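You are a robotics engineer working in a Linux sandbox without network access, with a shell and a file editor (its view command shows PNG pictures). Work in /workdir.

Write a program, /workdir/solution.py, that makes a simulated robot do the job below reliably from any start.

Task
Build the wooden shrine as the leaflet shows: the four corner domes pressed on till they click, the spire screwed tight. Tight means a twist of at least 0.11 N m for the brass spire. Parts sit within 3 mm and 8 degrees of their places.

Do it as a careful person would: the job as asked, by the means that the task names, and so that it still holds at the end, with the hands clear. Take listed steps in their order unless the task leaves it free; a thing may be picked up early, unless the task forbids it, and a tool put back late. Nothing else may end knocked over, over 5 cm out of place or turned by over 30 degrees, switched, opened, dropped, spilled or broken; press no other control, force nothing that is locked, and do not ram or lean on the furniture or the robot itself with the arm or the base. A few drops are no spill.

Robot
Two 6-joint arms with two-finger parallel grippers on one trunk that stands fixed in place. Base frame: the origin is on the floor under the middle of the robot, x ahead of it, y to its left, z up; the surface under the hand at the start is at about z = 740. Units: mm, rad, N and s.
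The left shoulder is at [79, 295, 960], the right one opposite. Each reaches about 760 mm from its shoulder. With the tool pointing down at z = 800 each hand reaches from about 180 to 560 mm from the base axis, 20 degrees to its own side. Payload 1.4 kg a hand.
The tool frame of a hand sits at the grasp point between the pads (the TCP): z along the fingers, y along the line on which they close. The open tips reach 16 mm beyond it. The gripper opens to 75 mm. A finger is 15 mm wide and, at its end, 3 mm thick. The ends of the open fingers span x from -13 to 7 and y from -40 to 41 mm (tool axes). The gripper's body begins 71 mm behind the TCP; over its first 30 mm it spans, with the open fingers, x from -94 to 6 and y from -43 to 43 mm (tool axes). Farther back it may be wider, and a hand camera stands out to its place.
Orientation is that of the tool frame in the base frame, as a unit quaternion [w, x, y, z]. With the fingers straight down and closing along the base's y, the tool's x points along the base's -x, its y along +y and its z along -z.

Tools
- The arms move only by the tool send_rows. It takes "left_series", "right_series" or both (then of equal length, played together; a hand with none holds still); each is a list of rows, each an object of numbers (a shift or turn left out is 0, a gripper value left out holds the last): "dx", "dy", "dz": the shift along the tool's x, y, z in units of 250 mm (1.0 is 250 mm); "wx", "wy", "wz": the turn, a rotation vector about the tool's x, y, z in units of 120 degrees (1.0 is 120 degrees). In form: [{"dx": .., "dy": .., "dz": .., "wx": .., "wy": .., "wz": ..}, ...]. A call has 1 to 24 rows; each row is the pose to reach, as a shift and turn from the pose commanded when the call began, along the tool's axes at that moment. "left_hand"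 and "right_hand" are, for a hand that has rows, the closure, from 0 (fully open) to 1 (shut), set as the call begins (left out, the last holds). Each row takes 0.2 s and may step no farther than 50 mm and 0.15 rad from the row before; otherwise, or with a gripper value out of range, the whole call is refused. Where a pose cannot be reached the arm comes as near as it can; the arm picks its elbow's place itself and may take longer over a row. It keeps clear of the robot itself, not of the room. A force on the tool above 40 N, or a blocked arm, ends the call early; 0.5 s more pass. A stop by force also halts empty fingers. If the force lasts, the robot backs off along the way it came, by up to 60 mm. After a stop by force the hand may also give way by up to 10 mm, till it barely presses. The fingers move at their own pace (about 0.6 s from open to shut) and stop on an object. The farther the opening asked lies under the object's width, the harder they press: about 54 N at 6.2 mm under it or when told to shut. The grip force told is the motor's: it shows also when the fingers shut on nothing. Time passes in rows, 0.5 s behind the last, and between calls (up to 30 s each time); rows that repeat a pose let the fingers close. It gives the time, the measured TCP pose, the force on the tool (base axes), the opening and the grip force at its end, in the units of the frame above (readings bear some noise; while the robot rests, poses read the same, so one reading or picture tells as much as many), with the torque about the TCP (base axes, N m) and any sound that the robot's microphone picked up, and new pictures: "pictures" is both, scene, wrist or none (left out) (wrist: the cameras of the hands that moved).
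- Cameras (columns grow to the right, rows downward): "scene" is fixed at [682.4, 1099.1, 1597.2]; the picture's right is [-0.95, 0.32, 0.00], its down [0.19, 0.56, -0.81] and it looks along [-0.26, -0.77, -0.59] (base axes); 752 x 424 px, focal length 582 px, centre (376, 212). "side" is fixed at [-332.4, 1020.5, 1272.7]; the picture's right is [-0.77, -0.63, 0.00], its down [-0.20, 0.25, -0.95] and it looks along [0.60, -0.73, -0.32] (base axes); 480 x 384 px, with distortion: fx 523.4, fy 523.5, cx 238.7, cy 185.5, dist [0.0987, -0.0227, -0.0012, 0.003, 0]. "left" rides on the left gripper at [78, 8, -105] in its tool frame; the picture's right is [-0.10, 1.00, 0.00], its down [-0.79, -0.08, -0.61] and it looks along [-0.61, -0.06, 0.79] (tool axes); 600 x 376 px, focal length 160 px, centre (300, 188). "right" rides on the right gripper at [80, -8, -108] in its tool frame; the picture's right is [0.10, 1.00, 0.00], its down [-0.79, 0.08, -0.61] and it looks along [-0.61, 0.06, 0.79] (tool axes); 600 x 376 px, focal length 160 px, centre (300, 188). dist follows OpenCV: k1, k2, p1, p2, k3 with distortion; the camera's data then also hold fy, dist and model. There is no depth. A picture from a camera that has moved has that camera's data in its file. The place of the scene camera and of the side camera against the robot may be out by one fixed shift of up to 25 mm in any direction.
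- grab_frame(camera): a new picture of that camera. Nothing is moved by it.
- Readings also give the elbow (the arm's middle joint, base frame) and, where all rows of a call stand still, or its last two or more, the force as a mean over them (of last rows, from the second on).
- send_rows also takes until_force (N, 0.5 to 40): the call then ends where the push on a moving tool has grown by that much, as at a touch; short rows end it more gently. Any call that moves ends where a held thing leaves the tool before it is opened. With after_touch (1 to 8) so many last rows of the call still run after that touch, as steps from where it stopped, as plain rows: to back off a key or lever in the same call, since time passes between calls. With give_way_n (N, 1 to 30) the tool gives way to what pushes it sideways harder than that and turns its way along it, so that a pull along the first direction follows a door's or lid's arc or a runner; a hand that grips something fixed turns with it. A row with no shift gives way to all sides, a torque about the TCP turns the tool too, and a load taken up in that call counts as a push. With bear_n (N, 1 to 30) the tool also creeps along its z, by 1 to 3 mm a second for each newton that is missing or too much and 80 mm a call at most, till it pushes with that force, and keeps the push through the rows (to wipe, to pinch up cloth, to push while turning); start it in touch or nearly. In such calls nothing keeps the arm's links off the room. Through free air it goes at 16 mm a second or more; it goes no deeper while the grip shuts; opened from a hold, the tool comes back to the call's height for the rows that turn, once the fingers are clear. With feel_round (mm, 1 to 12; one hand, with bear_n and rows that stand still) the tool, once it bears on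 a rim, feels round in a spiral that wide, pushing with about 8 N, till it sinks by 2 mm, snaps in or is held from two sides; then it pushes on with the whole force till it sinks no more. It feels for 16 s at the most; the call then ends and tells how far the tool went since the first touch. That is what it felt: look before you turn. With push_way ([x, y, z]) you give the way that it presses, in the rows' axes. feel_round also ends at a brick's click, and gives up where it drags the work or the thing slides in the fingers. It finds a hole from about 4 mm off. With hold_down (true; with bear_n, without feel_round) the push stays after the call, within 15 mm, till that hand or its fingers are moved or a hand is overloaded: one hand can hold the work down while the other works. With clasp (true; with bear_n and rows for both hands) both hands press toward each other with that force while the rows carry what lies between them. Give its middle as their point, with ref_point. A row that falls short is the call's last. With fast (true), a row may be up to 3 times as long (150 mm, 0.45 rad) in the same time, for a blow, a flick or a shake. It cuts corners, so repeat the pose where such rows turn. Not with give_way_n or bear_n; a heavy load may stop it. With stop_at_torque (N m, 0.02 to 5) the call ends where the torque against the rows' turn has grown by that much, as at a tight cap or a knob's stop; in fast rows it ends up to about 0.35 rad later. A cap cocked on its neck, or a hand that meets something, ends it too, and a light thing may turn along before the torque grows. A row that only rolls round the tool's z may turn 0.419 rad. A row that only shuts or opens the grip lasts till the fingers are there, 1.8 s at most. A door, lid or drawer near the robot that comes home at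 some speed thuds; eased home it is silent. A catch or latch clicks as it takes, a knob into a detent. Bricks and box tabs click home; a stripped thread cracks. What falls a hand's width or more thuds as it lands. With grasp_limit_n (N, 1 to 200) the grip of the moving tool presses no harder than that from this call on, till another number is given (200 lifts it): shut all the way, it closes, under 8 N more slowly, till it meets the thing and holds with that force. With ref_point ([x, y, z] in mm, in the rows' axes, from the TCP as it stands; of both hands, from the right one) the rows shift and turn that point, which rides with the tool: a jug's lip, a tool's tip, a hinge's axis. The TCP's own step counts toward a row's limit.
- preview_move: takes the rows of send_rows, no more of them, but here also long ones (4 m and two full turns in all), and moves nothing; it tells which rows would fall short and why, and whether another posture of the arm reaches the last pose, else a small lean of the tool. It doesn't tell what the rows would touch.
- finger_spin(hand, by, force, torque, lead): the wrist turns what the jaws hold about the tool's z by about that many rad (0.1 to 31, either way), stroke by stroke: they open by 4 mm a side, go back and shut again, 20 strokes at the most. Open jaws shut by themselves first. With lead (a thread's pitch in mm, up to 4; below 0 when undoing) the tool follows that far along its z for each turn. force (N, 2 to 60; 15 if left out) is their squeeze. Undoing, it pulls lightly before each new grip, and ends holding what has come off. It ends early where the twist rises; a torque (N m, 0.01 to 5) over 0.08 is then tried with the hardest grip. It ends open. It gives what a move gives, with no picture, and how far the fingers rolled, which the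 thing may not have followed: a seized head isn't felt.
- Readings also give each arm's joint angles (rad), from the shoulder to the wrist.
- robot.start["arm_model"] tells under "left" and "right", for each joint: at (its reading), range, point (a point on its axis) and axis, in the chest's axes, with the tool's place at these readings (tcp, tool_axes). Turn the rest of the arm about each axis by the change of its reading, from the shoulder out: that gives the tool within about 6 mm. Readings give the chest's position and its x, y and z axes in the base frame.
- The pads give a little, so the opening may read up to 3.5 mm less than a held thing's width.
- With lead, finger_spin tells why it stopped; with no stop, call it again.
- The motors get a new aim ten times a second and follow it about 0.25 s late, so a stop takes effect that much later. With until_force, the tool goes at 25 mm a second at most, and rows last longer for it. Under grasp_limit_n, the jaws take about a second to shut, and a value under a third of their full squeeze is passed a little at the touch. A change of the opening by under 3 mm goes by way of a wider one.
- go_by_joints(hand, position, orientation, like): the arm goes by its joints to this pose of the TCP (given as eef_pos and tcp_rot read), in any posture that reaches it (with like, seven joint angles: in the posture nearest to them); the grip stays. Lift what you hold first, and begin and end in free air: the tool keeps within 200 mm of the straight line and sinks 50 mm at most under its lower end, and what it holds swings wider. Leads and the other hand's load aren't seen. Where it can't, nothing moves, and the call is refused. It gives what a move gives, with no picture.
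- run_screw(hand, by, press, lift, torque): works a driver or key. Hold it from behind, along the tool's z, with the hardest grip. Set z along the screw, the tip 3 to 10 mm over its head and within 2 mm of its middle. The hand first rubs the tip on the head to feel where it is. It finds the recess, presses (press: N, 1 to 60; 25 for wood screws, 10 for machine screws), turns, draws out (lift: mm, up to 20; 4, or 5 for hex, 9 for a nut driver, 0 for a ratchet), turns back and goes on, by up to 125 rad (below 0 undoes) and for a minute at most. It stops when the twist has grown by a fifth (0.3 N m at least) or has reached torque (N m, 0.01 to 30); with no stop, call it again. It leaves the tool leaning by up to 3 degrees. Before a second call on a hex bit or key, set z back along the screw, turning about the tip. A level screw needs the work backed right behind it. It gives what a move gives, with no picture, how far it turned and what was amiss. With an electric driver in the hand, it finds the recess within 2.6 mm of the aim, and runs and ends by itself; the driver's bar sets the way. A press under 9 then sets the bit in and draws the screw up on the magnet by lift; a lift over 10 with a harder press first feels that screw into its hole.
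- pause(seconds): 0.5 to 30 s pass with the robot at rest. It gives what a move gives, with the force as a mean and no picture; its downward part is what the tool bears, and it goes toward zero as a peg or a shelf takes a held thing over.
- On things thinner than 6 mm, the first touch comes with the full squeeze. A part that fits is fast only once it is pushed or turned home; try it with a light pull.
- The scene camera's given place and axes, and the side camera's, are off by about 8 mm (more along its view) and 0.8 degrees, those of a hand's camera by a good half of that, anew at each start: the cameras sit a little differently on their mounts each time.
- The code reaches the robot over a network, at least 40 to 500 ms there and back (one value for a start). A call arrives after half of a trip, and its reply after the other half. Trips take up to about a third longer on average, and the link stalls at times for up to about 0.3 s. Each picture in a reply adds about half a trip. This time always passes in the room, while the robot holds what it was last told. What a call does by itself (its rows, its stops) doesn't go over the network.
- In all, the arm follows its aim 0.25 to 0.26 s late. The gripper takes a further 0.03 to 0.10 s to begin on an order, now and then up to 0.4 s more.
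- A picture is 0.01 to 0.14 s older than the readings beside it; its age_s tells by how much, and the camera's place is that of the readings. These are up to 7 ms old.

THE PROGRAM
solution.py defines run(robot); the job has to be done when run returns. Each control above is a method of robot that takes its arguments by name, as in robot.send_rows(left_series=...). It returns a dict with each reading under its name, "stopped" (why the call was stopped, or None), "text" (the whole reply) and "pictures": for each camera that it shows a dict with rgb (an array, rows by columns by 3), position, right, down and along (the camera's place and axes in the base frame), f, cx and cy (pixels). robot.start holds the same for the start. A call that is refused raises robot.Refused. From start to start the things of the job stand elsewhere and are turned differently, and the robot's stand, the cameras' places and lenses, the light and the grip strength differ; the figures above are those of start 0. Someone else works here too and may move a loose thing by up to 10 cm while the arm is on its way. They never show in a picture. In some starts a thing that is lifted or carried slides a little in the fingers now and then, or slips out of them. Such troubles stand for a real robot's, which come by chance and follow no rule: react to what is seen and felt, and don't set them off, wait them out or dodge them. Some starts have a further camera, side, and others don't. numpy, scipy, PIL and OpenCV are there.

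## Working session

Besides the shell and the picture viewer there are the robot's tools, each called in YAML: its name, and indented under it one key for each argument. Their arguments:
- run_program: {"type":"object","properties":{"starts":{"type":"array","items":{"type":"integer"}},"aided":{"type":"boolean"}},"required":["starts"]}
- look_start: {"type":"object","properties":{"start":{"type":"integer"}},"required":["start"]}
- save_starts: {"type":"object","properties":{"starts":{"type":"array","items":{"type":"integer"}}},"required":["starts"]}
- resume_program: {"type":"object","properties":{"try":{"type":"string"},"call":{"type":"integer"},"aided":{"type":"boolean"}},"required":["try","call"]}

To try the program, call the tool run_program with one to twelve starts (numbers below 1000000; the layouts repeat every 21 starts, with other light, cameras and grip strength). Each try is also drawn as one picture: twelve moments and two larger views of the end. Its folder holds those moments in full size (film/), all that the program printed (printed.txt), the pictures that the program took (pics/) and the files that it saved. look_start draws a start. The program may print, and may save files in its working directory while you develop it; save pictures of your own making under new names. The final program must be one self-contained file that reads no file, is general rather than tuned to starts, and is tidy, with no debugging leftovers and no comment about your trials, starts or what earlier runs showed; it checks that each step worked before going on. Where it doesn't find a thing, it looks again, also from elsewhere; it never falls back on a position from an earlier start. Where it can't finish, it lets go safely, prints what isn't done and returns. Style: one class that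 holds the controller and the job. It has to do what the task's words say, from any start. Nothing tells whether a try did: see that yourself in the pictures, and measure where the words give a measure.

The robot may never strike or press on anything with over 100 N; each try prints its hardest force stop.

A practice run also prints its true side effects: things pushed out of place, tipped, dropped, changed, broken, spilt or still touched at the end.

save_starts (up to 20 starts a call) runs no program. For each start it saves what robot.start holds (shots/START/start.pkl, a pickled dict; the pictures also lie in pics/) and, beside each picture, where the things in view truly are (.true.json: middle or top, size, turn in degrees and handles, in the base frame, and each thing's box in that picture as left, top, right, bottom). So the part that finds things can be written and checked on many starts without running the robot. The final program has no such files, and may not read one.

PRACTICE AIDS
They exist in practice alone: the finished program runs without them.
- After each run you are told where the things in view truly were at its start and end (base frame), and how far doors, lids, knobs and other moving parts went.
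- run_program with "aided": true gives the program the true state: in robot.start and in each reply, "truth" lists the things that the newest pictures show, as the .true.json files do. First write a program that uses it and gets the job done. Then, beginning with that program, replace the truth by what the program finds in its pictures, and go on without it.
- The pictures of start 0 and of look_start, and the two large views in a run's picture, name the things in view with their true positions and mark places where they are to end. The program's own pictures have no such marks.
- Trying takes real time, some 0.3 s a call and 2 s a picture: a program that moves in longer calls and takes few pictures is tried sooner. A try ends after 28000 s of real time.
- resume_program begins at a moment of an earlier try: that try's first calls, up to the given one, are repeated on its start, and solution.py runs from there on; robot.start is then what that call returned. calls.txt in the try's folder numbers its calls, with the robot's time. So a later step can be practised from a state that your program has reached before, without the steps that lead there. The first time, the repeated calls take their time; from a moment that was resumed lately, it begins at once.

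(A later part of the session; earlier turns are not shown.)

```bash
cd /workdir/dev/src; cat a_geometry.py b_parts.py
```

```text
"""Builds the wooden shrine with two soft arms and their hand cameras.

The outlines of the known parts are fitted to each picture. One Kalman filter keeps the poses of
the parts together with the errors of the arms, so every look also calibrates the robot. A planner
picks the hand, the grasp and any stops on the way for each part, and every step is checked.
Units are mm, rad and N. A part's origin is the middle of its foot, and its x points to the back.
"""
from contextlib import suppress
from itertools import combinations, product
from types import SimpleNamespace

import cv2
import numpy as np
from scipy.sparse.csgraph import dijkstra
from scipy.spatial.transform import Rotation

X, Y, Z = np.eye(3)
DEG = np.pi / 180


def record(**fields):
    """A bundle of named values that equals only itself."""
    return SimpleNamespace(identity=object(), **fields)


# Rigid motions. Most of these also work on stacks.

def norm(v):
    return np.linalg.norm(v, axis=-1)


def unit(v):
    return v / np.maximum(norm(v), 1e-9)[..., None]


def ramp(value, zero, one):
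    return np.clip((value - zero) / (one - zero), 0, 1)


def pose(shift=(0, 0, 0), spin=(0, 0, 0)):
    shift, spin = np.broadcast_arrays(np.asarray(shift, float), np.asarray(spin, float))
    matrix = np.zeros(shift.shape[:-1] + (4, 4))
    turn = Rotation.from_rotvec(spin.reshape(-1, 3).copy()).as_matrix()
    matrix[..., :3, :3] = turn.reshape(shift.shape + (3,))
    matrix[..., :3, 3] = shift
    matrix[..., 3, 3] = 1
    return matrix


def about(axis, angle):
    return pose(spin=np.multiply.outer(angle, axis))


def twist(matrix):
    return np.r_[matrix[:3, 3], Rotation.from_matrix(matrix[:3, :3]).as_rotvec()]


def inverse(matrix):
    return np.linalg.inv(matrix)


def between(start, end, shift, spin):
    """Poses on the straight way after one pose up to another, so many mm and rad apart at most."""
    way = twist(inverse(start) @ end)
    count = int(max(norm(way[:3]) / shift, norm(way[3:]) / spin)) + 1
    shares = np.arange(1, count + 1)[:, None] / count
    return start @ pose(way[:3] * shares, way[3:] * shares)


def moved(matrix, points):
    """The points under each of the given poses."""
    points = np.asarray(points, float)
    flat = points.reshape(-1, 3) @ matrix[..., :3, :3].swapaxes(-1, -2) + matrix[..., None, :3, 3]
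    return flat.reshape(matrix.shape[:-2] + points.shape)


def adjoint(matrix):
    """Carries a small motion (shift, spin) from a frame into that frame's parent."""
    result = np.zeros((6, 6))
    result[:3, :3] = result[3:, 3:] = matrix[:3, :3]
    result[:3, 3:] = np.cross(matrix[:3, 3], matrix[:3, :3].T).T
    return result


DOWN = about(Y, np.pi)


# Shapes: unions of convex slabs, each spanned between two rings of points.

GROUND, DARK, LIGHT, BRASS, RED, PAPER, HOLE, GRIPPER = range(8)


def rect(z, half_x, half_y, x=0, y=0):
    return np.array([[x + a * half_x, y + b * half_y, z] for a, b in ((1, 1), (-1, 1), (-1, -1), (1, -1))], float)


def circle(z, radius, x=0, y=0):
    angle = np.arange(16) * np.pi / 8
    return np.c_[np.cos(angle), np.sin(angle), 0 * angle] * radius * 1.006 + [x, y, z]


def loft(material, *rings):
    return [(material, a, b) for a, b in zip(rings, rings[1:])]


def box(material, bottom, top, *outline):
    return loft(material, rect(bottom, *outline), rect(top, *outline))


def lathe(material, *profile):
    return loft(material, *[circle(z, radius) for z, radius in profile])


def tapered(*profile):
    return loft(BRASS, *[rect(z, half, half) for z, half in profile])


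def corners(slabs):
    return np.array([np.r_[a, b] for _, a, b in slabs])


def side_normals(a, b):
    normals = unit(np.cross(np.roll(b, -1, 0) - a, b - np.roll(a, -1, 0)))
    middle = (a + b).mean(0) / 2
    up = unit(np.cross(a[1] - a[0], a[2] - a[1]))
    return normals * np.sign(((a - middle) * normals).sum(1))[:, None], up * np.sign(up @ (middle - a[0]))


def solid(slabs):
    """A shape that rays can be cast at."""
    planes = []
    for _, a, b in slabs:
        sides, up = side_normals(a, b)
        faces = np.r_[np.c_[sides, (sides * a).sum(1)], [np.r_[-up, -up @ a[0]], np.r_[up, up @ b[0]]]]
        planes.append(np.resize(faces, (18, 4)))
    hulls = [np.r_[a, b] for _, a, b in slabs]
    points = np.concatenate(hulls)
    middle = (points.min(0) + points.max(0)) / 2
    return record(planes=np.array(planes), hulls=hulls, materials=np.array([slab[0] for slab in slabs]),
                  centres=np.array([hull.mean(0) for hull in hulls]), points=points,
                  radii=np.array([norm(hull - hull.mean(0)).max() for hull in hulls]),
                  middle=middle, radius=norm(points - middle).max())


def shape(slabs, holes=(), spacing=2.5):
    """A solid with samples along all edges that can show as its outline or as the rim of a hole."""
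    samples = []

    def edge(start, end, first, second, material):
        length = norm(end - start)
        count = max(1, round(length / spacing))
        if length > 0.8:
            for share in (np.arange(count) + 0.5) / count:
                samples.append([*(start + (end - start) * share), *((end - start) / count), *first, *second, material])

    for material, a, b in slabs:
        sides, up = side_normals(a, b)
        for i in range(len(a)):
            edge(a[i - 1], a[i], sides[i - 1], -up, material)
            edge(b[i - 1], b[i], sides[i - 1], up, material)
            edge(a[i], b[i], sides[i], sides[i - 1], material)
    for ring in holes:
        for start, end in zip(ring, np.roll(ring, -1, 0)):
            edge(start, end, Z if start[2] else -Z, unit(np.cross(end - start, Z)), HOLE)
    samples = np.array(samples)
    result = solid(slabs)
    result.edges = record(point=samples[:, :3], run=samples[:, 3:6], first=samples[:, 6:9],
                          second=samples[:, 9:12], material=samples[:, 12].astype(int))
    return result


def cast(bodies, origin, rays):
    """Distance along unit rays to the nearest of some (solid, pose) pairs, and the material met."""
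    distance, material = np.full(len(rays), np.inf), np.full(len(rays), GROUND)
    for body, place in bodies:
        start, ways = (origin - place[:3, 3]) @ place[:3, :3], rays @ place[:3, :3]
        offsets = body.centres - start
        ray, slab = np.nonzero((offsets ** 2).sum(1) - (ways @ offsets.T) ** 2 < body.radii ** 2)
        if len(ray):
            slope = np.einsum('nmi,ni->nm', body.planes[slab, :, :3], ways[ray])
            slope[np.abs(slope) < 1e-9] = 1e-9
            crossing = (body.planes[..., 3] - body.planes[..., :3] @ start)[slab] / slope
            enter = np.where(slope < 0, crossing, -np.inf).max(1)
            leave = np.where(slope > 0, crossing, np.inf).min(1)
            hits = np.nonzero((enter > 0) & (enter < np.minimum(leave, distance[ray])))[0]
            hits = hits[np.argsort(-enter[hits])]
            distance[ray[hits]], material[ray[hits]] = enter[hits], body.materials[slab[hits]]
    return distance, material


def gaps(movers, blocks, limit):
    """For each set of moving blocks, its least distance to the fixed ones (by separating axes)."""
    result = np.full(len(movers), float(limit))
    low, high = movers.min(2)[:, :, None], movers.max(2)[:, :, None]
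    near = ((low < blocks.max(1) + limit) & (high > blocks.min(1) - limit)).all(-1)
    case, mover, block = np.nonzero(near)
    first, second = np.triu_indices(12, 1)
    for start in range(0, len(case), 1000):
        chunk = slice(start, start + 1000)
        a, b = movers[case[chunk], mover[chunk]], blocks[block[chunk]]
        runs = np.concatenate([c[:, [1, 3, 4, 5, 6, 7]] - c[:, [0, 0, 0, 1, 2, 3]] for c in (a, b)], 1)
        axes = unit(np.cross(runs[:, first], runs[:, second]) + 1e-6).swapaxes(1, 2)
        a, b = a @ axes, b @ axes
        np.minimum.at(result, case[chunk], np.maximum(a.min(1) - b.max(1), b.min(1) - a.max(1)).max(1))
    return result


# The arm as built. Poses are taken from its shoulder, angles in the order of its six joints.

LINKS = np.array([[0, 0, 0], [20, 0, 0], [0, 0, 264], [245, 0, 60], [0, 0, -74], [0, 0, 0]], float)
AXES = np.array([Z, Y, Y, Y, X, Z])
FLANGE = pose((-44, 0, -166.3)) @ DOWN
LIMITS = np.array([[-2.0, -1.0, -1.17, -3.106, -1.535, -2.059], [2.0, 2.059, 1.483, -0.035, 1.535, 2.059]])
LINK_WEIGHTS = np.array([0, 14.4, 9.6, 4.6, 3.9, 6.9])
LINK_MIDDLES = np.array([[0, 0, 0], [0, 0, 132], [122, 0, 30], [50, 0, -59], [0, 0, 0], [-10, 0, -65]], float)
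PAD, EYE = np.array([1.0, 0, 10]), np.array([79, 0, -106])
FOREARM = corners(box(GRIPPER, 25, 95, 125, 38, 155))
WRIST = corners(box(GRIPPER, -105, 30, 62, 36, 28))
BERTHS = corners(box(GRIPPER, 0, 320, 60, 60)), corners(box(GRIPPER, -45, 100, 120, 62, 60))
RAIL = box(GRIPPER, -88, -58, 51, 46, -44)
PALM = (box(GRIPPER, -101, -70, 50, 43, -44) + box(GRIPPER, -200, -101, 33, 33, -44)
        + box(GRIPPER, -128, -108, 42, 8, 30) + box(GRIPPER, -132, -98, 17, 22, 85))


def fingers(opening):
    def ring(z, back, thickness, side):
        return rect(z, (7 - back) / 2, thickness / 2, (7 + back) / 2, side * (opening + thickness) / 2)

    return [slab for side in (1, -1) for slab in loft(
        GRIPPER, ring(16, -3, 3, side), ring(-31, -51, 17.5, side))
        + loft(GRIPPER, ring(-31, -90, 17.5, side), ring(-70, -92, 33, side))]


FINGERTIPS = rect(16, 5, 3, 2)


def link_frames(angles):
    frames = [np.eye(4)]
    for i in range(6):
        frames.append(frames[-1] @ pose(LINKS[i], np.multiply.outer(angles[..., i], AXES[i])))
    return frames[1:] + [frames[-1] @ FLANGE]


def joint_angles(tool):
    """Inverse kinematics. A pose out of reach gives an elbow angle beyond its limit."""
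    wrist = tool @ inverse(FLANGE)
    swing = np.arctan2(wrist[..., 1, 3], wrist[..., 0, 3])
    wrist = about(Z, -swing) @ wrist
    pitch = np.arctan2(wrist[..., 0, 2], wrist[..., 2, 2])
    out = wrist[..., 0, 3] - LINKS[1, 0] - LINKS[4, 2] * np.sin(pitch)
    up = wrist[..., 2, 3] - LINKS[4, 2] * np.cos(pitch)
    upper, fore = norm(LINKS[2:4])
    bend = np.arccos(np.clip((out ** 2 + up ** 2 - upper ** 2 - fore ** 2) / (2 * upper * fore), -1, 0.989))
    shoulder = np.arctan2(out, up) - np.arctan2(fore * np.sin(bend), upper + fore * np.cos(bend))
    elbow = bend - np.arctan2(LINKS[3, 0], LINKS[3, 2])
    return np.stack([swing, shoulder, elbow, pitch - shoulder - elbow, np.arcsin(np.clip(-wrist[..., 1, 2], -1, 1)),
                     np.arctan2(wrist[..., 1, 0], wrist[..., 1, 1])], -1)


def joint_room(angles):
    return np.minimum((angles - LIMITS[0]) * [1, 1, 0.6, 1, 1, 1], LIMITS[1] - angles).min(-1)


def gravity_torques(angles):
    frames = link_frames(angles)[:6]
    middles = np.array([moved(frame, middle) for frame, middle in zip(frames, LINK_MIDDLES)])
    return np.array([frame[:3, :3] @ AXES[i] @ np.cross(Z, LINK_WEIGHTS[i:] @ (middles[i:] - frame[:3, 3]))
                     for i, frame in enumerate(frames)]) / 1000


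# The kit.

TABLE = 740
BOARD_HALF, BOARD_HEIGHT = np.array([160, 400]), 9
TABLE_REACH = np.array([[-220, -605], [420, 590]])
ROOM = corners(box(GROUND, -60, 0, 450, 900, 230, 280) + box(GROUND, -60, 900, 900, 50, 0, -660))
UNSEEN_ROOM = corners(box(GROUND, 0, 2000, 900, 50, 0, -610) + box(GROUND, 0, 1030, 100, 900, 760))
BENCH = corners(box(GROUND, 808, 882, 138, 490) + box(GROUND, 890, 1700, 45, 45))
ROUND = 24


def clearance(bodies, blocks, limit):
    """The room left around an arm in each of some postures. The robot keeps its jaws well off its own bench."""
    return np.minimum(gaps(bodies, blocks, limit), gaps(bodies[:, [2, 7, 9]], BENCH, limit + 28) - 28)


def kind(name, material, body, blocks, symmetry=1, pinches=(), rests=()):
    """A sort of part. A pinch is (point, widths along x and y, cost); a rest is a way that can point down."""
    grasps = []
    for point, widths, cost in pinches:
        for step, lean in product(range(0, ROUND, 1 if symmetry == ROUND else 6), range(-180, 180, 10)):
            width = widths[step % 12 != 6]
            if width:
                hold = pose(point, Z * step * 15 * DEG) @ about(Y, -lean * DEG) @ DOWN @ pose(-PAD)
                spots = moved(inverse(hold), corners(blocks)) - EYE
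                unseen = 12 * max((spots[..., 0] / spots[..., 2].clip(1)).max() - 0.05, 0) + 3 * ramp(norm(spots).min(), 85, 50)
                least = step % (ROUND // symmetry)
                family = (*moved(about(Z, (least - step) * 15 * DEG), point).round().astype(int), least, lean)
                grasps.append((hold, width, cost + min(unseen, 6) * (body.radius < 100), family))
    if grasps and symmetry < ROUND:
        hands = {width: corners(PALM + fingers(width + 4)) for width in {grasp[1] for grasp in grasps}}
        room = gaps(np.array([moved(hold, hands[width]) for hold, width, _, _ in grasps]), corners(blocks), 2)
        grasps = [grasp for grasp, gap in zip(grasps, room) if gap > 1]
    holds, widths, costs, families = zip(*grasps) if grasps else ((), (), (), ())
    poses, feet = [], body.points if rests else corners(blocks)
    for down in (-Z, *rests):
        rest = pose(spin=Rotation.align_vectors([-Z], [down])[0].as_rotvec())
        poses.append(pose(-np.r_[moved(rest, body.middle)[:2], moved(rest, feet)[..., 2].min()]) @ rest)
    return record(name=name, material=material, shape=body, blocks=corners(blocks), symmetry=symmetry, rests=poses,
                  holds=np.array(holds), widths=np.array(widths), costs=np.array(costs, float),
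                  families=np.unique(families, axis=0, return_inverse=True)[1].ravel())


def by_family(sort, costs):
    """The least cost in each family of holds, which are the same but for the part's symmetry."""
    order = np.argsort(sort.families)
    return np.minimum.reduceat(costs[..., order], np.unique(sort.families[order], return_index=True)[1], -1)


def turned_kind(name, profile, pinches, rests, holes=()):
    radius = max(r for _, r in profile)
    blocks = tapered((0, radius), (pinches[0] + 6, radius), profile[-1])
    return kind(name, BRASS, shape(lathe(BRASS, *profile), holes, 2), blocks, ROUND,
                [(Z * height, (2 * radius, 2 * radius), 4 * rank) for rank, height in enumerate(pinches)], rests)


def plate_kind(name, half, height, spots):
    slabs = box(LIGHT, 0, height, 3, half)
    return kind(name, LIGHT, shape(slabs), slabs, 2, [((0, y, z), (6, 0), cost) for y, z, cost in spots], [X])


def tier_kind(name, a, b):
    body = shape(box(DARK, 0, 12, a - 1.4, b - 1.4) + box(DARK, 12, 13, a, b)
                 + loft(DARK, rect(13, a, b), rect(20, a - 6.2, b - 8.3)), [rect(20, 6.4, 6.4)], 2)
    pinches = [(Z * 12, (2 * a, 2 * b * (b < 33)), 0)] + [((0, y, 12), (2 * a, 0), 1) for y in (b / 2, -b / 2)]
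    return kind(name, DARK, body, box(DARK, 0, 20, a, b), 2, pinches, [Z, Y - 0.11 * Z])


POSTS = [(63, 58), (63, -58), (-31, 58), (-31, -58)]
RACKS = box(LIGHT, 9, 22, 13, 100, -30, -245.5) + box(LIGHT, 9, 22, 13, 112, 45, -245.5) \
    + box(LIGHT, 9, 25, 16, 96, 125, -295.5)
BOARD_SLABS = RACKS + box(GROUND, 0, BOARD_HEIGHT, *BOARD_HALF)
SHEET = loft(PAPER, rect(0, 1, 210), rect(262, 1, 210, 152))
ROOF_SLABS = box(LIGHT, 0, 12, 67, 78) + box(DARK, 12, 70, 6, 6)

BOARD = kind('board', LIGHT, shape(RACKS, spacing=4), BOARD_SLABS)
LEAFLET = kind('leaflet', PAPER, shape(SHEET, spacing=8), SHEET + box(PAPER, 0, 40, 80, 200, 110))
PLINTH = kind(
    'plinth', DARK,
    shape(box(DARK, 13, 34, 83.8, 81.8) + box(DARK, 9, 13, 88.6, 86.6),
          [rect(34, 6.7, 6.7, *post) for post in POSTS] + [rect(34, 3.3, 45.4, 63), rect(34, 20.5, 25.5, 18)]
          + [ring for y in (58, -58) for ring in (rect(34, 33.4, 3.3, 16, y), circle(34, 9.5, -66, y))], 3.5),
    box(DARK, 0, 13, 89, 87) + box(DARK, 13, 26, 84, 82) + box(DARK, 26, 34, 40, 82, -44) + box(DARK, 26, 34, 22, 82, 62)
    + box(DARK, 26, 34, 22, 28, 18, 53.7) + box(DARK, 26, 34, 22, 28, 18, -53.7),
    1, [((18, y, 35.5), (0, 56), 0) for y in (53.7, -53.7)] + [((61.5, 0, 35.5), (45, 0), 0)])
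ROOF = kind(
    'roof', LIGHT,
    shape(ROOF_SLABS + lathe(BRASS, (70, 2.5), (84, 2.5)),
          [circle(12, 4.5, x - 16, y) for x, y in POSTS] + [rect(12, 2.75, 29.4, -54)], 3),
    ROOF_SLABS + box(BRASS, 70, 84, 3, 3), 1, [(Z * 42, (12, 12), 0), (Z * 58, (12, 12), 0.2)])
PILLAR = kind(
    'pillar', DARK,
    shape(box(DARK, 0, 12, 6.3, 6.3) + box(DARK, 12, 35, 11, 11) + box(DARK, 117.3, 127.3, 11, 11)
          + lathe(DARK, (35, 8.5), (41.5, 7.1), (48, 8.9), (101, 6.8), (104, 8.8), (108.6, 6.9), (117.3, 10.2))
          + lathe(BRASS, (127.3, 4), (148, 4))),
    box(DARK, 0, 127, 11, 11) + box(BRASS, 127, 148, 4, 4), 4,
    [(Z * 124.5, (22, 22), 0), (Z * 85, (15, 15), 3), (Z * 24, (22, 22), 3)], [X])
SEAT = kind(
    'seat', RED,
    shape(box(BRASS, 0, 18.2, 20, 25) + loft(RED, rect(18.2, 18, 23), rect(23, 18, 23), rect(26, 14, 19))),
    box(RED, 0, 26, 20, 25), 2, [(Z * 18, (40, 50), 0)], [X, Y, Z])
CREST = kind(
    'crest', BRASS,
    shape(loft(BRASS, *[rect(z, 2.5, half) for z, half in ((0, 29), (13, 29), (24, 22), (32, 12), (35, 2))])),
    box(BRASS, 0, 35, 2.5, 29), 1, [(Z * 22, (5, 0), 0), ((0, 13, 19.5), (5, 0), 1), ((0, -13, 19.5), (5, 0), 1)], [X, -X])
SCREEN = plate_kind('back screen', 45, 112, [(y, z, abs(y) / 100) for y in (0, 32, -32) for z in (98, 82)])
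RAILING = plate_kind('railing', 33, 48, [(0, 39, 0), (22, 39, 0.5), (-22, 39, 0.5)])
PLATES = SCREEN, RAILING, CREST
LAMP = turned_kind('lamp', [(0, 9), (8.2, 9), (11, 3.9), (17.2, 5.3), (23.6, 3.9), (28.2, 10.4), (36.5, 10.5)],
                   [30, 5], [X - 0.04 * Z, Z])
DOME = turned_kind('dome', [(0, 10.8), (6, 10.8), (10.8, 11.7), (16.5, 10.4), (23, 2.5), (26, 2.9), (30.7, 0.3)],
                   [12], [X - 0.08 * Z, X + 0.23 * Z, X + 0.68 * Z], [circle(0, 5.8)])
SPIRE = turned_kind('spire', [(0, 12), (2, 12), (5, 8), (9.8, 12.8), (19, 13), (26, 6.8), (27, 8.5), (31.5, 3.7),
                              (42, 0.5)], [13], [X - 0.06 * Z, X + 0.52 * Z])
TIERS = [tier_kind('large tier', 28.5, 40), tier_kind('middle tier', 23, 32), tier_kind('small tier', 17.5, 24)]

# The leaflet's steps: part, what it goes on, its place there, how deep it goes in, and its slot in the racks.
STEPS = (
    [(SEAT, PLINTH, pose((18, 0, 28)), 6, None), (SCREEN, PLINTH, pose((63, 0, 24)), 10, (45, -300, 12))]
    + [(RAILING, PLINTH, pose((16, y, 24), Z * np.pi / 2), 10, (-30, slot, 12)) for y, slot in ((58, -191), (-58, -299))]
    + [(LAMP, PLINTH, pose((-66, y, 27)), 7, None) for y in (58, -58)]
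    + [(PILLAR, PLINTH, pose((x, y, 22)), 12, (125, -217 - 52 * i, 13)) for i, (x, y) in enumerate(POSTS)]
    + [(ROOF, PLINTH, pose((16, 0, 149)), 21, None)]
    + [(DOME, ROOF, pose((x - 16, y, 12)), 9, None) for x, y in POSTS]
    + [(tier, ROOF, pose(Z * z), 70 - z, None) for tier, z in zip(TIERS, (12, 32, 52))]
    + [(SPIRE, ROOF, pose(Z * 75), 9, None), (CREST, ROOF, pose((-54, 0, 4)), 8, (45, -175, 14))])
STOCKED_RACKS = kind('board', LIGHT, shape(
    RACKS + [(material, *np.split(hull + slot, 2)) for sort, _, _, _, slot in STEPS if slot
             for material, hull in zip(sort.shape.materials, sort.shape.hulls)], spacing=6), BOARD_SLABS)
```

```bash
cd /workdir/dev/src; cat e_find.py f_plan.py
```

```text
    # Finding things.

    def floor(self, point):
        return TABLE + BOARD_HEIGHT * (self.board.local is None or self.beyond_board(point) < 0)

    def decks(self):
        """The tops of the plinth and the roof, on which a fallen part may land too: their poses and half sizes."""
        return [(self.place(thing) @ pose(Z * top), half) for thing, top, half in
                ((self.plinth, 34, (84, 82)), (self.roof, 12, (67, 78))) if thing.local is not None]

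    def support(self, point):
        """The height of whatever a small part at this point lies on."""
        return max([self.floor(point)] + [deck[2, 3] for deck, half in self.decks() if point[2] > deck[2, 3]
                                          and (np.abs(moved(inverse(deck), point)[:2]) < half).all()])

    def resting(self, sort, place):
        """The flat way of lying or standing that is nearest to a pose."""
        rest = max((rest @ about(Z, step * 15 * DEG) for rest in sort.rests
                    for step in range(0, ROUND, 1 if sort.symmetry == ROUND else 6 if sort.symmetry == 4 else 12)),
                   key=lambda rest: rest[2, :3] @ place[2, :3])
        middle = moved(place, sort.shape.middle)
        level = pose(middle, np.cross(place[:3, :3] @ rest[2, :3], Z)) @ pose(-middle) @ place
        height = self.floor(middle) if sort.shape.radius > 100 else self.support(middle)
        return pose(Z * (height - moved(level, sort.blocks)[..., 2].min())) @ level

    def on_edge(self, sort, place):
        beyond = self.beyond_board(moved(place, sort.shape.points))
        return beyond.min() < 3 and beyond.max() > -3

    def lies_flat(self, sort, place):
        return not self.on_edge(sort, place) and place[2, :3] @ self.resting(sort, place)[2, :3] > 0.98

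    def identify(self, views, sort, point, reach, spreads, skip=None):
        """Tries all ways in which a part can rest near a point, and gives the best fit. Odd ways count for less."""
        def rated(place, shift, spin, oddness):
            found = fit(views, sort.shape, place, level_spread(sort.shape, place, shift, spin), skip)
            found.score -= oddness + 0.15 * (place[2, 2] < -0.9) + 0.01 * np.clip(found.surprise - 12, 0, 20)
            found.score, found.views = found.score * found.size / (found.size + 15), views
            return found

        guesses, fits = [], [record(score=0, size=0)]
        for rest in sort.rests:
            period = 360 // sort.symmetry if abs(rest[2, 2]) > 0.9 else 360
            yaws = range(-18, 19, 6) if sort in (STOCKED_RACKS, LEAFLET) else range(0, period, 15)
            trials = [sweep(views[:3], sort.shape, pose(point, Z * yaw * DEG) @ rest, reach, skip) for yaw in yaws]
            if sort.symmetry == ROUND:
                trials = [trial for i, trial in enumerate(trials) if trials[i - 1][0] <= trial[0] >= (trials * 2)[i + 1][0]]
            guesses += sorted(trials, key=lambda trial: -trial[0])[:6 if sort in (PLINTH, ROOF) else 2]
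        for _, place in sorted(guesses, key=lambda guess: -guess[0])[:6]:
            fits += [rated(place, shift, spin, 0.06 * number) for number, (shift, spin) in enumerate(spreads)]
        best = max(fits, key=lambda each: each.score)
        if sort.symmetry == ROUND and 0.45 < best.score < 0.75:
            best = max(best, rated(tumble(views[:2], sort.shape, best.place), 2, 8, 0.06), key=lambda each: each.score)
        if best.score and len(views) > 1:
            spread = level_spread(sort.shape, best.place, 1.5, 0.4)
            singles = [fit([view], sort.shape, best.place, spread, skip) for view in views]
            best.score = (best.score + 2 * sum(one.score * one.size for one in singles) / (best.size + 15)) / 3
        return best

    def views_of(self, point, views, skip=None):
        """The views that show a point clearly, the nearest first."""
        good = []
        for view in views:
            offset = point - self.refresh(view).camera[:3, 3]
            pixel = project(view, offset @ view.camera[:3, :3])
            if (np.abs(pixel - view.centre) < view.centre - 12).all():
                bodies = [pair for index, pair in view.bodies.items() if index != skip]
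                if cast(bodies, view.camera[:3, 3], unit(offset)[None])[0][0] > norm(offset) - 10:
                    good.append((norm(offset), view))
        return [view for _, view in sorted(good, key=lambda pair: pair[0])]

    def table_area(self):
        spots = moved(self.board.local, [(x, y, 0) for x, y in product(*TABLE_REACH.T)])[:, :2]
        return np.array([spots.min(0), spots.max(0)])

    def register(self, thing, place, views=()):
        """Takes a thing into the filter where it was found. Away from the board's edge, it will lie flat."""
        flat = thing is self.board or self.lies_flat(thing.kind, place)
        if flat and thing is not self.board:
            place = self.resting(thing.kind, place)
        rise, tilt = (0.3, 0.15) if flat else (1.5, 1.5)
        self.assume(thing, None, place, level_spread(thing.kind.shape, place, (4, 4, rise), (tilt, tilt, 3)))
        for view in views:
            self.track(view, thing)

    def sight_plinth(self, arm):
        """Searches till one picture shows the plinth whole and beyond doubt."""
        area = np.array([[200, -650], [800, 550]])
        points = [np.array([x, y, TABLE + 40]) for x, y in product((450, 330), (-60, 120, -240))] * 2
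        lead = None if self.plinth.local is None else self.middle(self.plinth)
        for number, point in enumerate(points):
            point, lead = point if lead is None else lead, None
            way = (-0.4, 0.25 * arm.side, 1) + self.random.normal(0, 0.2 * bool(number), 3)
            self.face(point, 330, way, self.plinth, arm, 0.4 * (-1) ** number)
            view = self.snap(arm)
            spots = stains([view], [DARK], TABLE + 40, 150, area, self.plinth.index)[:3]
            for spot, nearer in product(sorted(spots, key=lambda spot: norm(spot - point)), (0, 0.08, -0.08)):
                foot = spot - 31 * Z + nearer * (view.camera[:3, 3] - spot)
                found = self.identify([view], PLINTH, foot, 45, [((8, 8, 12), (3, 3, 6))], self.plinth.index)
                if found.score > 0.78 - 0.01 * number and found.size > 450:
                    return view, found.place
                lead = spot if found.score > 0.6 else lead
        raise RuntimeError('the plinth was not found')

    def calibrate(self, arm):
        """Shows the plinth to an arm's camera in several postures."""
        view, place = self.sight_plinth(arm)
        if self.plinth.local is None:
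            level = self.resting(PLINTH, place)
            self.assume(self.plinth, None, level, level_spread(PLINTH.shape, level, (60, 60, 3), (1.5, 1.5, 10)))
        self.track(view, self.plinth, place)
        for x, y, roll in ((-0.7, 0.3, 0), (-0.4, 0.6, 0.9), (-0.1, 0.1, 1.4), (-0.5, -0.2, -0.7), (-0.2, 0.3, -1.4)):
            self.face(self.middle(self.plinth), 300, (x, y * arm.side, 1), self.plinth, arm, roll * arm.side)
            view = self.snap(arm)
            guess = sweep([view], PLINTH.shape, self.plinth.local, 30, self.plinth.index)[1]
            self.track(view, self.plinth, guess, 0.75)
            self.views.append(view)

    def find_big(self, thing, sort, points, reach, spreads, enough):
        best = record(score=enough, place=None)
        for point in points:
            views = self.views_of(point + 25 * Z, self.views, thing.index)[:4]
            best = max(best, self.identify(views, sort, point, reach, spreads, thing.index), key=lambda each: each.score)
            if best.score > enough + 0.15:
                break
        if best.place is None:
            for point in points[:2]:
                self.inspect(point + 25 * Z, 300, (-0.6, 0, 1) + self.random.normal(0, 0.3, 3))
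            raise RuntimeError(f'the {sort.name} was not found')
        return best

    def find_board(self):
        beside = np.array([490, self.middle(self.plinth)[1] - 260, TABLE])
        for x, way in ((-80, (-0.3, 0.4, 1)), (0, (-0.8, 0, 1)), (60, (-0.5, -0.3, 1))):
            self.inspect(beside + x * X, 330, way)
        points = beside + np.outer([0, 110, -110], Y)
        found = self.find_big(self.board, STOCKED_RACKS, points, 80, [((6, 6, 5), (1.5, 1.5, 3))], 0.35)
        middle = moved(found.place, BOARD.shape.middle)
        place = pose((*middle[:2], TABLE), twist(found.place)[3:] * Z) @ BOARD.rests[0]
        for part, step in zip(self.parts, STEPS):
            if step[4]:
                self.assume(part, self.board, pose(step[4]), spread_about(np.eye(4), 0.5, 1.5))
        self.register(self.board, place, found.views)

    def find_slab(self, thing, materials, height):
        spots = stains([self.refresh(view) for view in self.views], materials, TABLE + height, 140, self.table_area(),
                       thing.index)[:3]
        points = [np.r_[spot[:2], self.floor(spot)] for spot in spots]
        found = self.find_big(thing, thing.kind, points, 40, [((6, 6, 0.5), (0.3, 0.3, 6)), ((6, 6, 4), (3, 3, 6))], 0.4)
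        self.register(thing, found.place, found.views)

    def find_leaflet(self):
        points = moved(self.board.local, [(290, -40, 0), (290, 60, 0), (290, -140, 0)])
        found = self.find_big(self.leaflet, LEAFLET, points, 70, [((8, 8, 1), (0.5, 1, 3))], 0.25)
        self.assume(self.leaflet, None, found.place, np.eye(6))

    def scan_table(self):
        for number, y in enumerate(range(-440, 441, 220)):
            for x in (-110, 150)[::(-1) ** number]:
                point = moved(self.board.local, (x, y, 0)) + self.random.normal(0, (15, 15, 0))
                self.inspect(point, 280, (-0.15 if x < 0 else -0.3, -0.2 * (-1) ** number, 1))

    def close_views(self, spot):
        """Near pictures of a spot from two sides. Those that are lacking are taken."""
        near = [view for view in self.views_of(spot, self.views) if norm(view.camera[:3, 3] - spot) < 215]
        inward = unit((self.arms[int(spot[1] < 0)].shoulder[:3, 3] - spot) * (1, 1, 0))
        for side in (1, -1):
            way = unit(Z + 0.6 * inward + 0.7 * side * np.cross(Z, inward))
            if not any(unit(view.camera[:3, 3] - spot) @ way > 0.9 for view in near):
                self.inspect(spot, 160, way)
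        return self.views_of(spot, self.views)[:4]

    def patches(self, materials, size):
        """Patches of these materials that nothing known explains, on the table and then on the decks."""
        views = [self.refresh(view) for view in self.views]
        yield stains(views, materials, TABLE + 20, size, self.table_area())
        for deck, _ in self.decks():
            spots = stains(views, materials[-1:], deck[2, 3] + 14, size, deck[:2, 3] + [[-130], [130]])
            yield [spot for spot in spots if self.support(spot) == deck[2, 3]]

    def find_small(self, materials, size):
        """Looks closely at unexplained patches of these materials till the missing parts are matched to them."""
        wanted = [part for part in self.parts if part.kind.material in materials]
        spreads = [((4, 4, 1), (0.5, 0.5, 8)), ((4, 4, 5), (9, 9, 8))]
        sightings = []

        def missing():
            return {part.kind.name: part for part in wanted if part.local is None}

        def vacant(point):
            return all(norm(self.middle(part) - point) > 22 for part in self.parts if part.local is not None)

        def accept(needed):
            for found, sort in sorted(sightings, key=lambda sighting: -sighting[0].score):
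                if found.score > needed and sort.name in missing() and vacant(moved(found.place, sort.shape.middle)):
                    self.register(missing()[sort.name], found.place, found.views)

        for spots in self.patches(materials, size) if missing() else ():
            for spot in filter(vacant, spots[:2 * sum(part.local is None for part in wanted) + 2]):
                views, point = self.close_views(spot), np.r_[spot[:2], self.support(spot)]
                for part in missing().values():
                    reach = max(size / 2, 0.6 * part.kind.shape.radius)
                    sightings.append((self.identify(views, part.kind, point, reach, spreads), part.kind))
                accept(0.66)
                if not missing():
                    return
            accept(0.55)
        accept(0.5)

    def find_parts(self):
        if self.roof.local is None:
            self.find_slab(self.roof, [LIGHT, DARK], 21)
        self.unknown_height = 45
        for materials, size in (([DARK, RED], 45), ([LIGHT], 60), ([BRASS], 25)):
            self.find_small(materials, size)

    def revisit(self, part, parent, local):
        """Looks from two sides at a place where a part last was, and sees whether it stands in a socket there."""
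        body, spread = part.kind.shape, spread_about(np.eye(4), 1.2, 1.5)
        for side in (0.7, -0.7):
            self.inspect(moved(self.place(parent) @ local, body.middle), 240, (-0.6, side, 1))
        if parent and sum(fit([view], body, self.place(parent) @ local, spread).score for view in self.views[-2:]) > 1.05:
            self.assume(part, parent, local, spread)

    def search(self, wanted):
        """Looks for missing parts, first where they last were and then all over the table."""
        try:
            for everywhere in [False] * any(part.haunts for part in wanted) + [True] * 2:
                if all(part.local is not None for part in wanted):
                    break
                self.unknown_height, self.views = 100, []
                if everywhere:
                    self.scan_table()
                for part in wanted:
                    for haunt in part.haunts:
                        if part.local is None:
                            self.revisit(part, *haunt)
                self.find_parts()
        finally:
            self.unknown_height = 0
            for part in wanted:
                part.haunts = []

    # Planning.

    def reach_costs(self, sort, places, rises):
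        """How awkward each hold is for each arm with the part at each place; infinite where it is out of reach."""
        tools = places[:, None] @ sort.holds
        leans = np.arctan2(-tools[..., 2, 0], -tools[..., 2, 2])
        place, hold = np.nonzero((tools[..., 2, 2] < 0.1) & (moved(tools, (102, 0, -98))[..., 2] > TABLE))
        tools, costs = tools[place, hold], np.full((len(places), 2, len(sort.holds)), np.inf)
        stations = tools, pose(np.outer(np.broadcast_to(rises, len(places)), Z))[place] @ tools
        for number, arm in enumerate(self.arms if len(tools) else ()):
            room = np.min([joint_room(self.angles_for(arm, station)) for station in stations], 0)
            cost = sort.costs[hold] + 0.8 * (leans[place, hold] - 15 * DEG) ** 2 + (0.25 / room) ** 2
            costs[place, number, hold] = np.where(room > 0.06, cost, np.inf)
        return costs

    def add_crowding(self, costs, part, place, rise, *absent):
        """Adds to the costs at one place how near each hold brings the arm to other things."""
        blocks = self.obstacles(part, *absent)
        for row, arm in zip(costs, self.arms):
            hold = np.nonzero(np.isfinite(row))[0]
            for lift, back in ((1.5, 0), (7, 0), (4, 25), (4, 50), (rise, 0)):
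                if len(hold):
                    tools = pose(Z * lift) @ place @ part.kind.holds[hold] @ pose(-Z * back)
                    body = self.arm_blocks(arm, self.angles_for(arm, tools), part.kind.widths[hold] + JAW_ROOM)
                    gap = np.minimum(gaps(body[:, :6], blocks, 25) / 2, clearance(body[:, :10], blocks, 12.5))
                    row[hold] += np.where(gap > 0.8, (3 / gap) ** 2, np.inf)
                    hold = hold[gap > 0.8]

    def hold_costs(self, part, place, rise, *absent):
        costs = self.reach_costs(part.kind, place[None], rise)[0]
        self.add_crowding(costs, part, place, rise, *absent)
        return costs

    def free_places(self, part, shunned):
        """Random poses in which the part could be set down flat, well clear of other things and of a shunned spot."""
        sort = part.kind
        spots = self.random.uniform([235, -1, 0], [520, 1, 0], (6000, 3))
        spots[:, 1] = spots[:, 1] * 120 + spots[:, 1] ** 3 * 360
        spots[:, 2] = self.floor(spots)
        rests = np.array(sort.rests)[self.random.integers(-2, len(sort.rests), len(spots)).clip(int(sort is PILLAR))]
        places = pose(spots, np.outer(self.random.uniform(-np.pi, np.pi, len(spots)), Z)) @ rests
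        body = moved(places, sort.blocks)
        beyond = self.beyond_board(body)
        good = ((beyond.max((1, 2)) < -6) | (beyond.min((1, 2)) > 8)) & self.on_table(body, 12).all((1, 2))
        if shunned is not None:
            good &= norm(body - shunned).min((1, 2)) > 180
        blocks = self.obstacles(part)
        blocks = blocks[blocks[..., 2].max(1) > TABLE + BOARD_HEIGHT + 4]
        return places[good][gaps(body[good], blocks, 16) > 15][:200]

    def plan(self, part, step, shunned=None):
        """The first leg of the best way to a step's place. With a spot to shun, it ends on the table away from that."""
        sort, base = part.kind, self.place(step.base)
        places = np.array([self.place(part), base @ step.goal])
        if sort not in (*PLATES, PLINTH):
            places = np.concatenate([places, self.free_places(part, shunned)])
        rises = np.r_[20, step.depth + 6, np.full(len(places) - 2, 20)]
        for count in (2, len(places)):
            costs, checked = self.reach_costs(sort, places[:count], rises[:count]), set()
            costs += self.random.uniform(0, part.failures, costs.shape[1:])
            costs[1] += 3 * ramp((places[1] @ sort.holds)[:, 2, 2], -0.6, 0)
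            costs[2:] += (5 if sort in TIERS else 1.5) * (places[2:count, 2:3, 2:3] < 0.9)
            best = by_family(sort, costs).reshape(count, -1)
            legs = np.array([(row + best).min(1) + LEG_COST for row in best])
            while True:
                if shunned is not None:
                    legs[0, 1] = legs[1, 0] = np.inf
                totals, before = dijkstra(legs, indices=1, return_predecessors=True)
                way = [0]
                while before[way[-1]] >= 0:
                    way.append(before[way[-1]])
                if checked >= set(way):
                    break
                for stop in set(way) - checked:
                    self.add_crowding(costs[stop], part, places[stop], rises[stop])
                    best[stop] = by_family(sort, costs[stop]).ravel()
                    legs[stop] = legs[:, stop] = (best[stop] + best).min(1) + LEG_COST
                    checked.add(stop)
            if totals[0] < (2 * LEG_COST + 3 if count < len(places) else np.inf):
                number, family = divmod((best[0] + best[way[1]]).argmin(), best.shape[1] // 2)
                take, give = (np.where(sort.families == family, costs[stop, number], np.inf).argmin() for stop in way[:2])
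                goal = places[way[1]] @ sort.holds[give] @ inverse(sort.holds[take])
                return record(arm=self.arms[number], hold=sort.holds[take], width=sort.widths[take], cost=totals[0],
                              opening=sort.widths[take] + JAW_ROOM * (2 if sort is SCREEN else 1),
                              step=step if way[1] == 1 else None, goal=inverse(base) @ goal if way[1] == 1 else goal)
        return None

    def rake_ends(self, part):
        """Where the part slides to when a point of its top is pulled along: that point's start, its way, and the pose."""
        sort, start = part.kind, self.place(part)
        blocks, lifted = self.obstacles(part), pose(Z * (13 if self.on_edge(sort, start) else 5))
        room = min(gaps(moved(lifted @ start, sort.blocks)[None], blocks, 4)[0] - 0.5, 3)
        ends = []
        for pinch in np.unique(moved(start @ sort.holds, PAD).round(), axis=0):
            tip = pinch + Z * (50 - cast([(sort.shape, start)], pinch + 50 * Z, -Z[None])[0][0])
            strides, places = moved(about(Z, np.arange(ROUND) * 15 * DEG), 10 * X), np.array([start] * ROUND)
            for count in range(15):
                tips = tip + count * strides
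                levers = (tips - moved(places, sort.shape.middle)) * [1, 1, 0]
                spins = np.cross(levers, strides) / (norm(levers)[:, None] ** 2 + 0.3 * sort.shape.radius ** 2)
                places = pose(tips + strides, spins) @ pose(-tips) @ places
                body = moved(lifted @ places, sort.blocks)
                free = (gaps(body, blocks, 4) > room) & self.on_table(body, 12).all((1, 2))
                if not free.any():
                    break
                strides, places = strides[free], places[free]
                ends += [(tip, (count + 1) * stride, place) for stride, place in zip(strides, places)]
        return ends

    def rake_posture(self, part, tip, way, place):
        """The arm, and the pose of its shut hand, that can best lead a fingertip along a way."""
        yaws, leans, rolls = np.array(list(product(range(-180, 180, 10), range(0, 80, 5), range(-90, 91, 30)))).T * DEG
        turns = about(Z, yaws) @ about(Y, -leans) @ DOWN @ about(Z, rolls)
        points = FINGERTIPS[moved(turns, FINGERTIPS)[..., 2].argmin(1)]
        stations = pose(tip + [0 * Z, way, 25 * Z])[:, None] @ turns @ pose(-points)
        blocks, options = self.obstacles(part), []
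        for arm in self.arms:
            angles = self.angles_for(arm, stations)
            room = joint_room(angles).min(0)
            for i in np.argsort(-room)[:min((room > 0.04).sum(), 300)]:
                if clearance(self.arm_blocks(arm, angles[:, i], 0), blocks, 10).min() > 8:
                    options.append(record(arm=arm, tool=stations[0, i], point=points[i], way=way, place=place,
                                          cost=(0.25 / room[i]) ** 2 + leans[i] ** 2))
        return min(options, key=lambda option: option.cost, default=None)

    def plan_rake(self, part):
        """How to pull a flat part that no hold reaches to where one does."""
        ends = self.rake_ends(part)
        if ends:
            costs = self.reach_costs(part.kind, np.array([place for _, _, place in ends]), 20)
            costs += np.array([norm(way) / 100 for _, way, _ in ends])[:, None, None]
            best = np.argsort(costs.min((1, 2)))[:150]
            for i in best:
                self.add_crowding(costs[i], part, ends[i][2], 20)
            for i in sorted(best, key=lambda i: costs[i].min())[:8]:
                stroke = np.isfinite(costs[i].min()) and self.rake_posture(part, *ends[i])
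                if stroke:
                    return stroke
        return None
```

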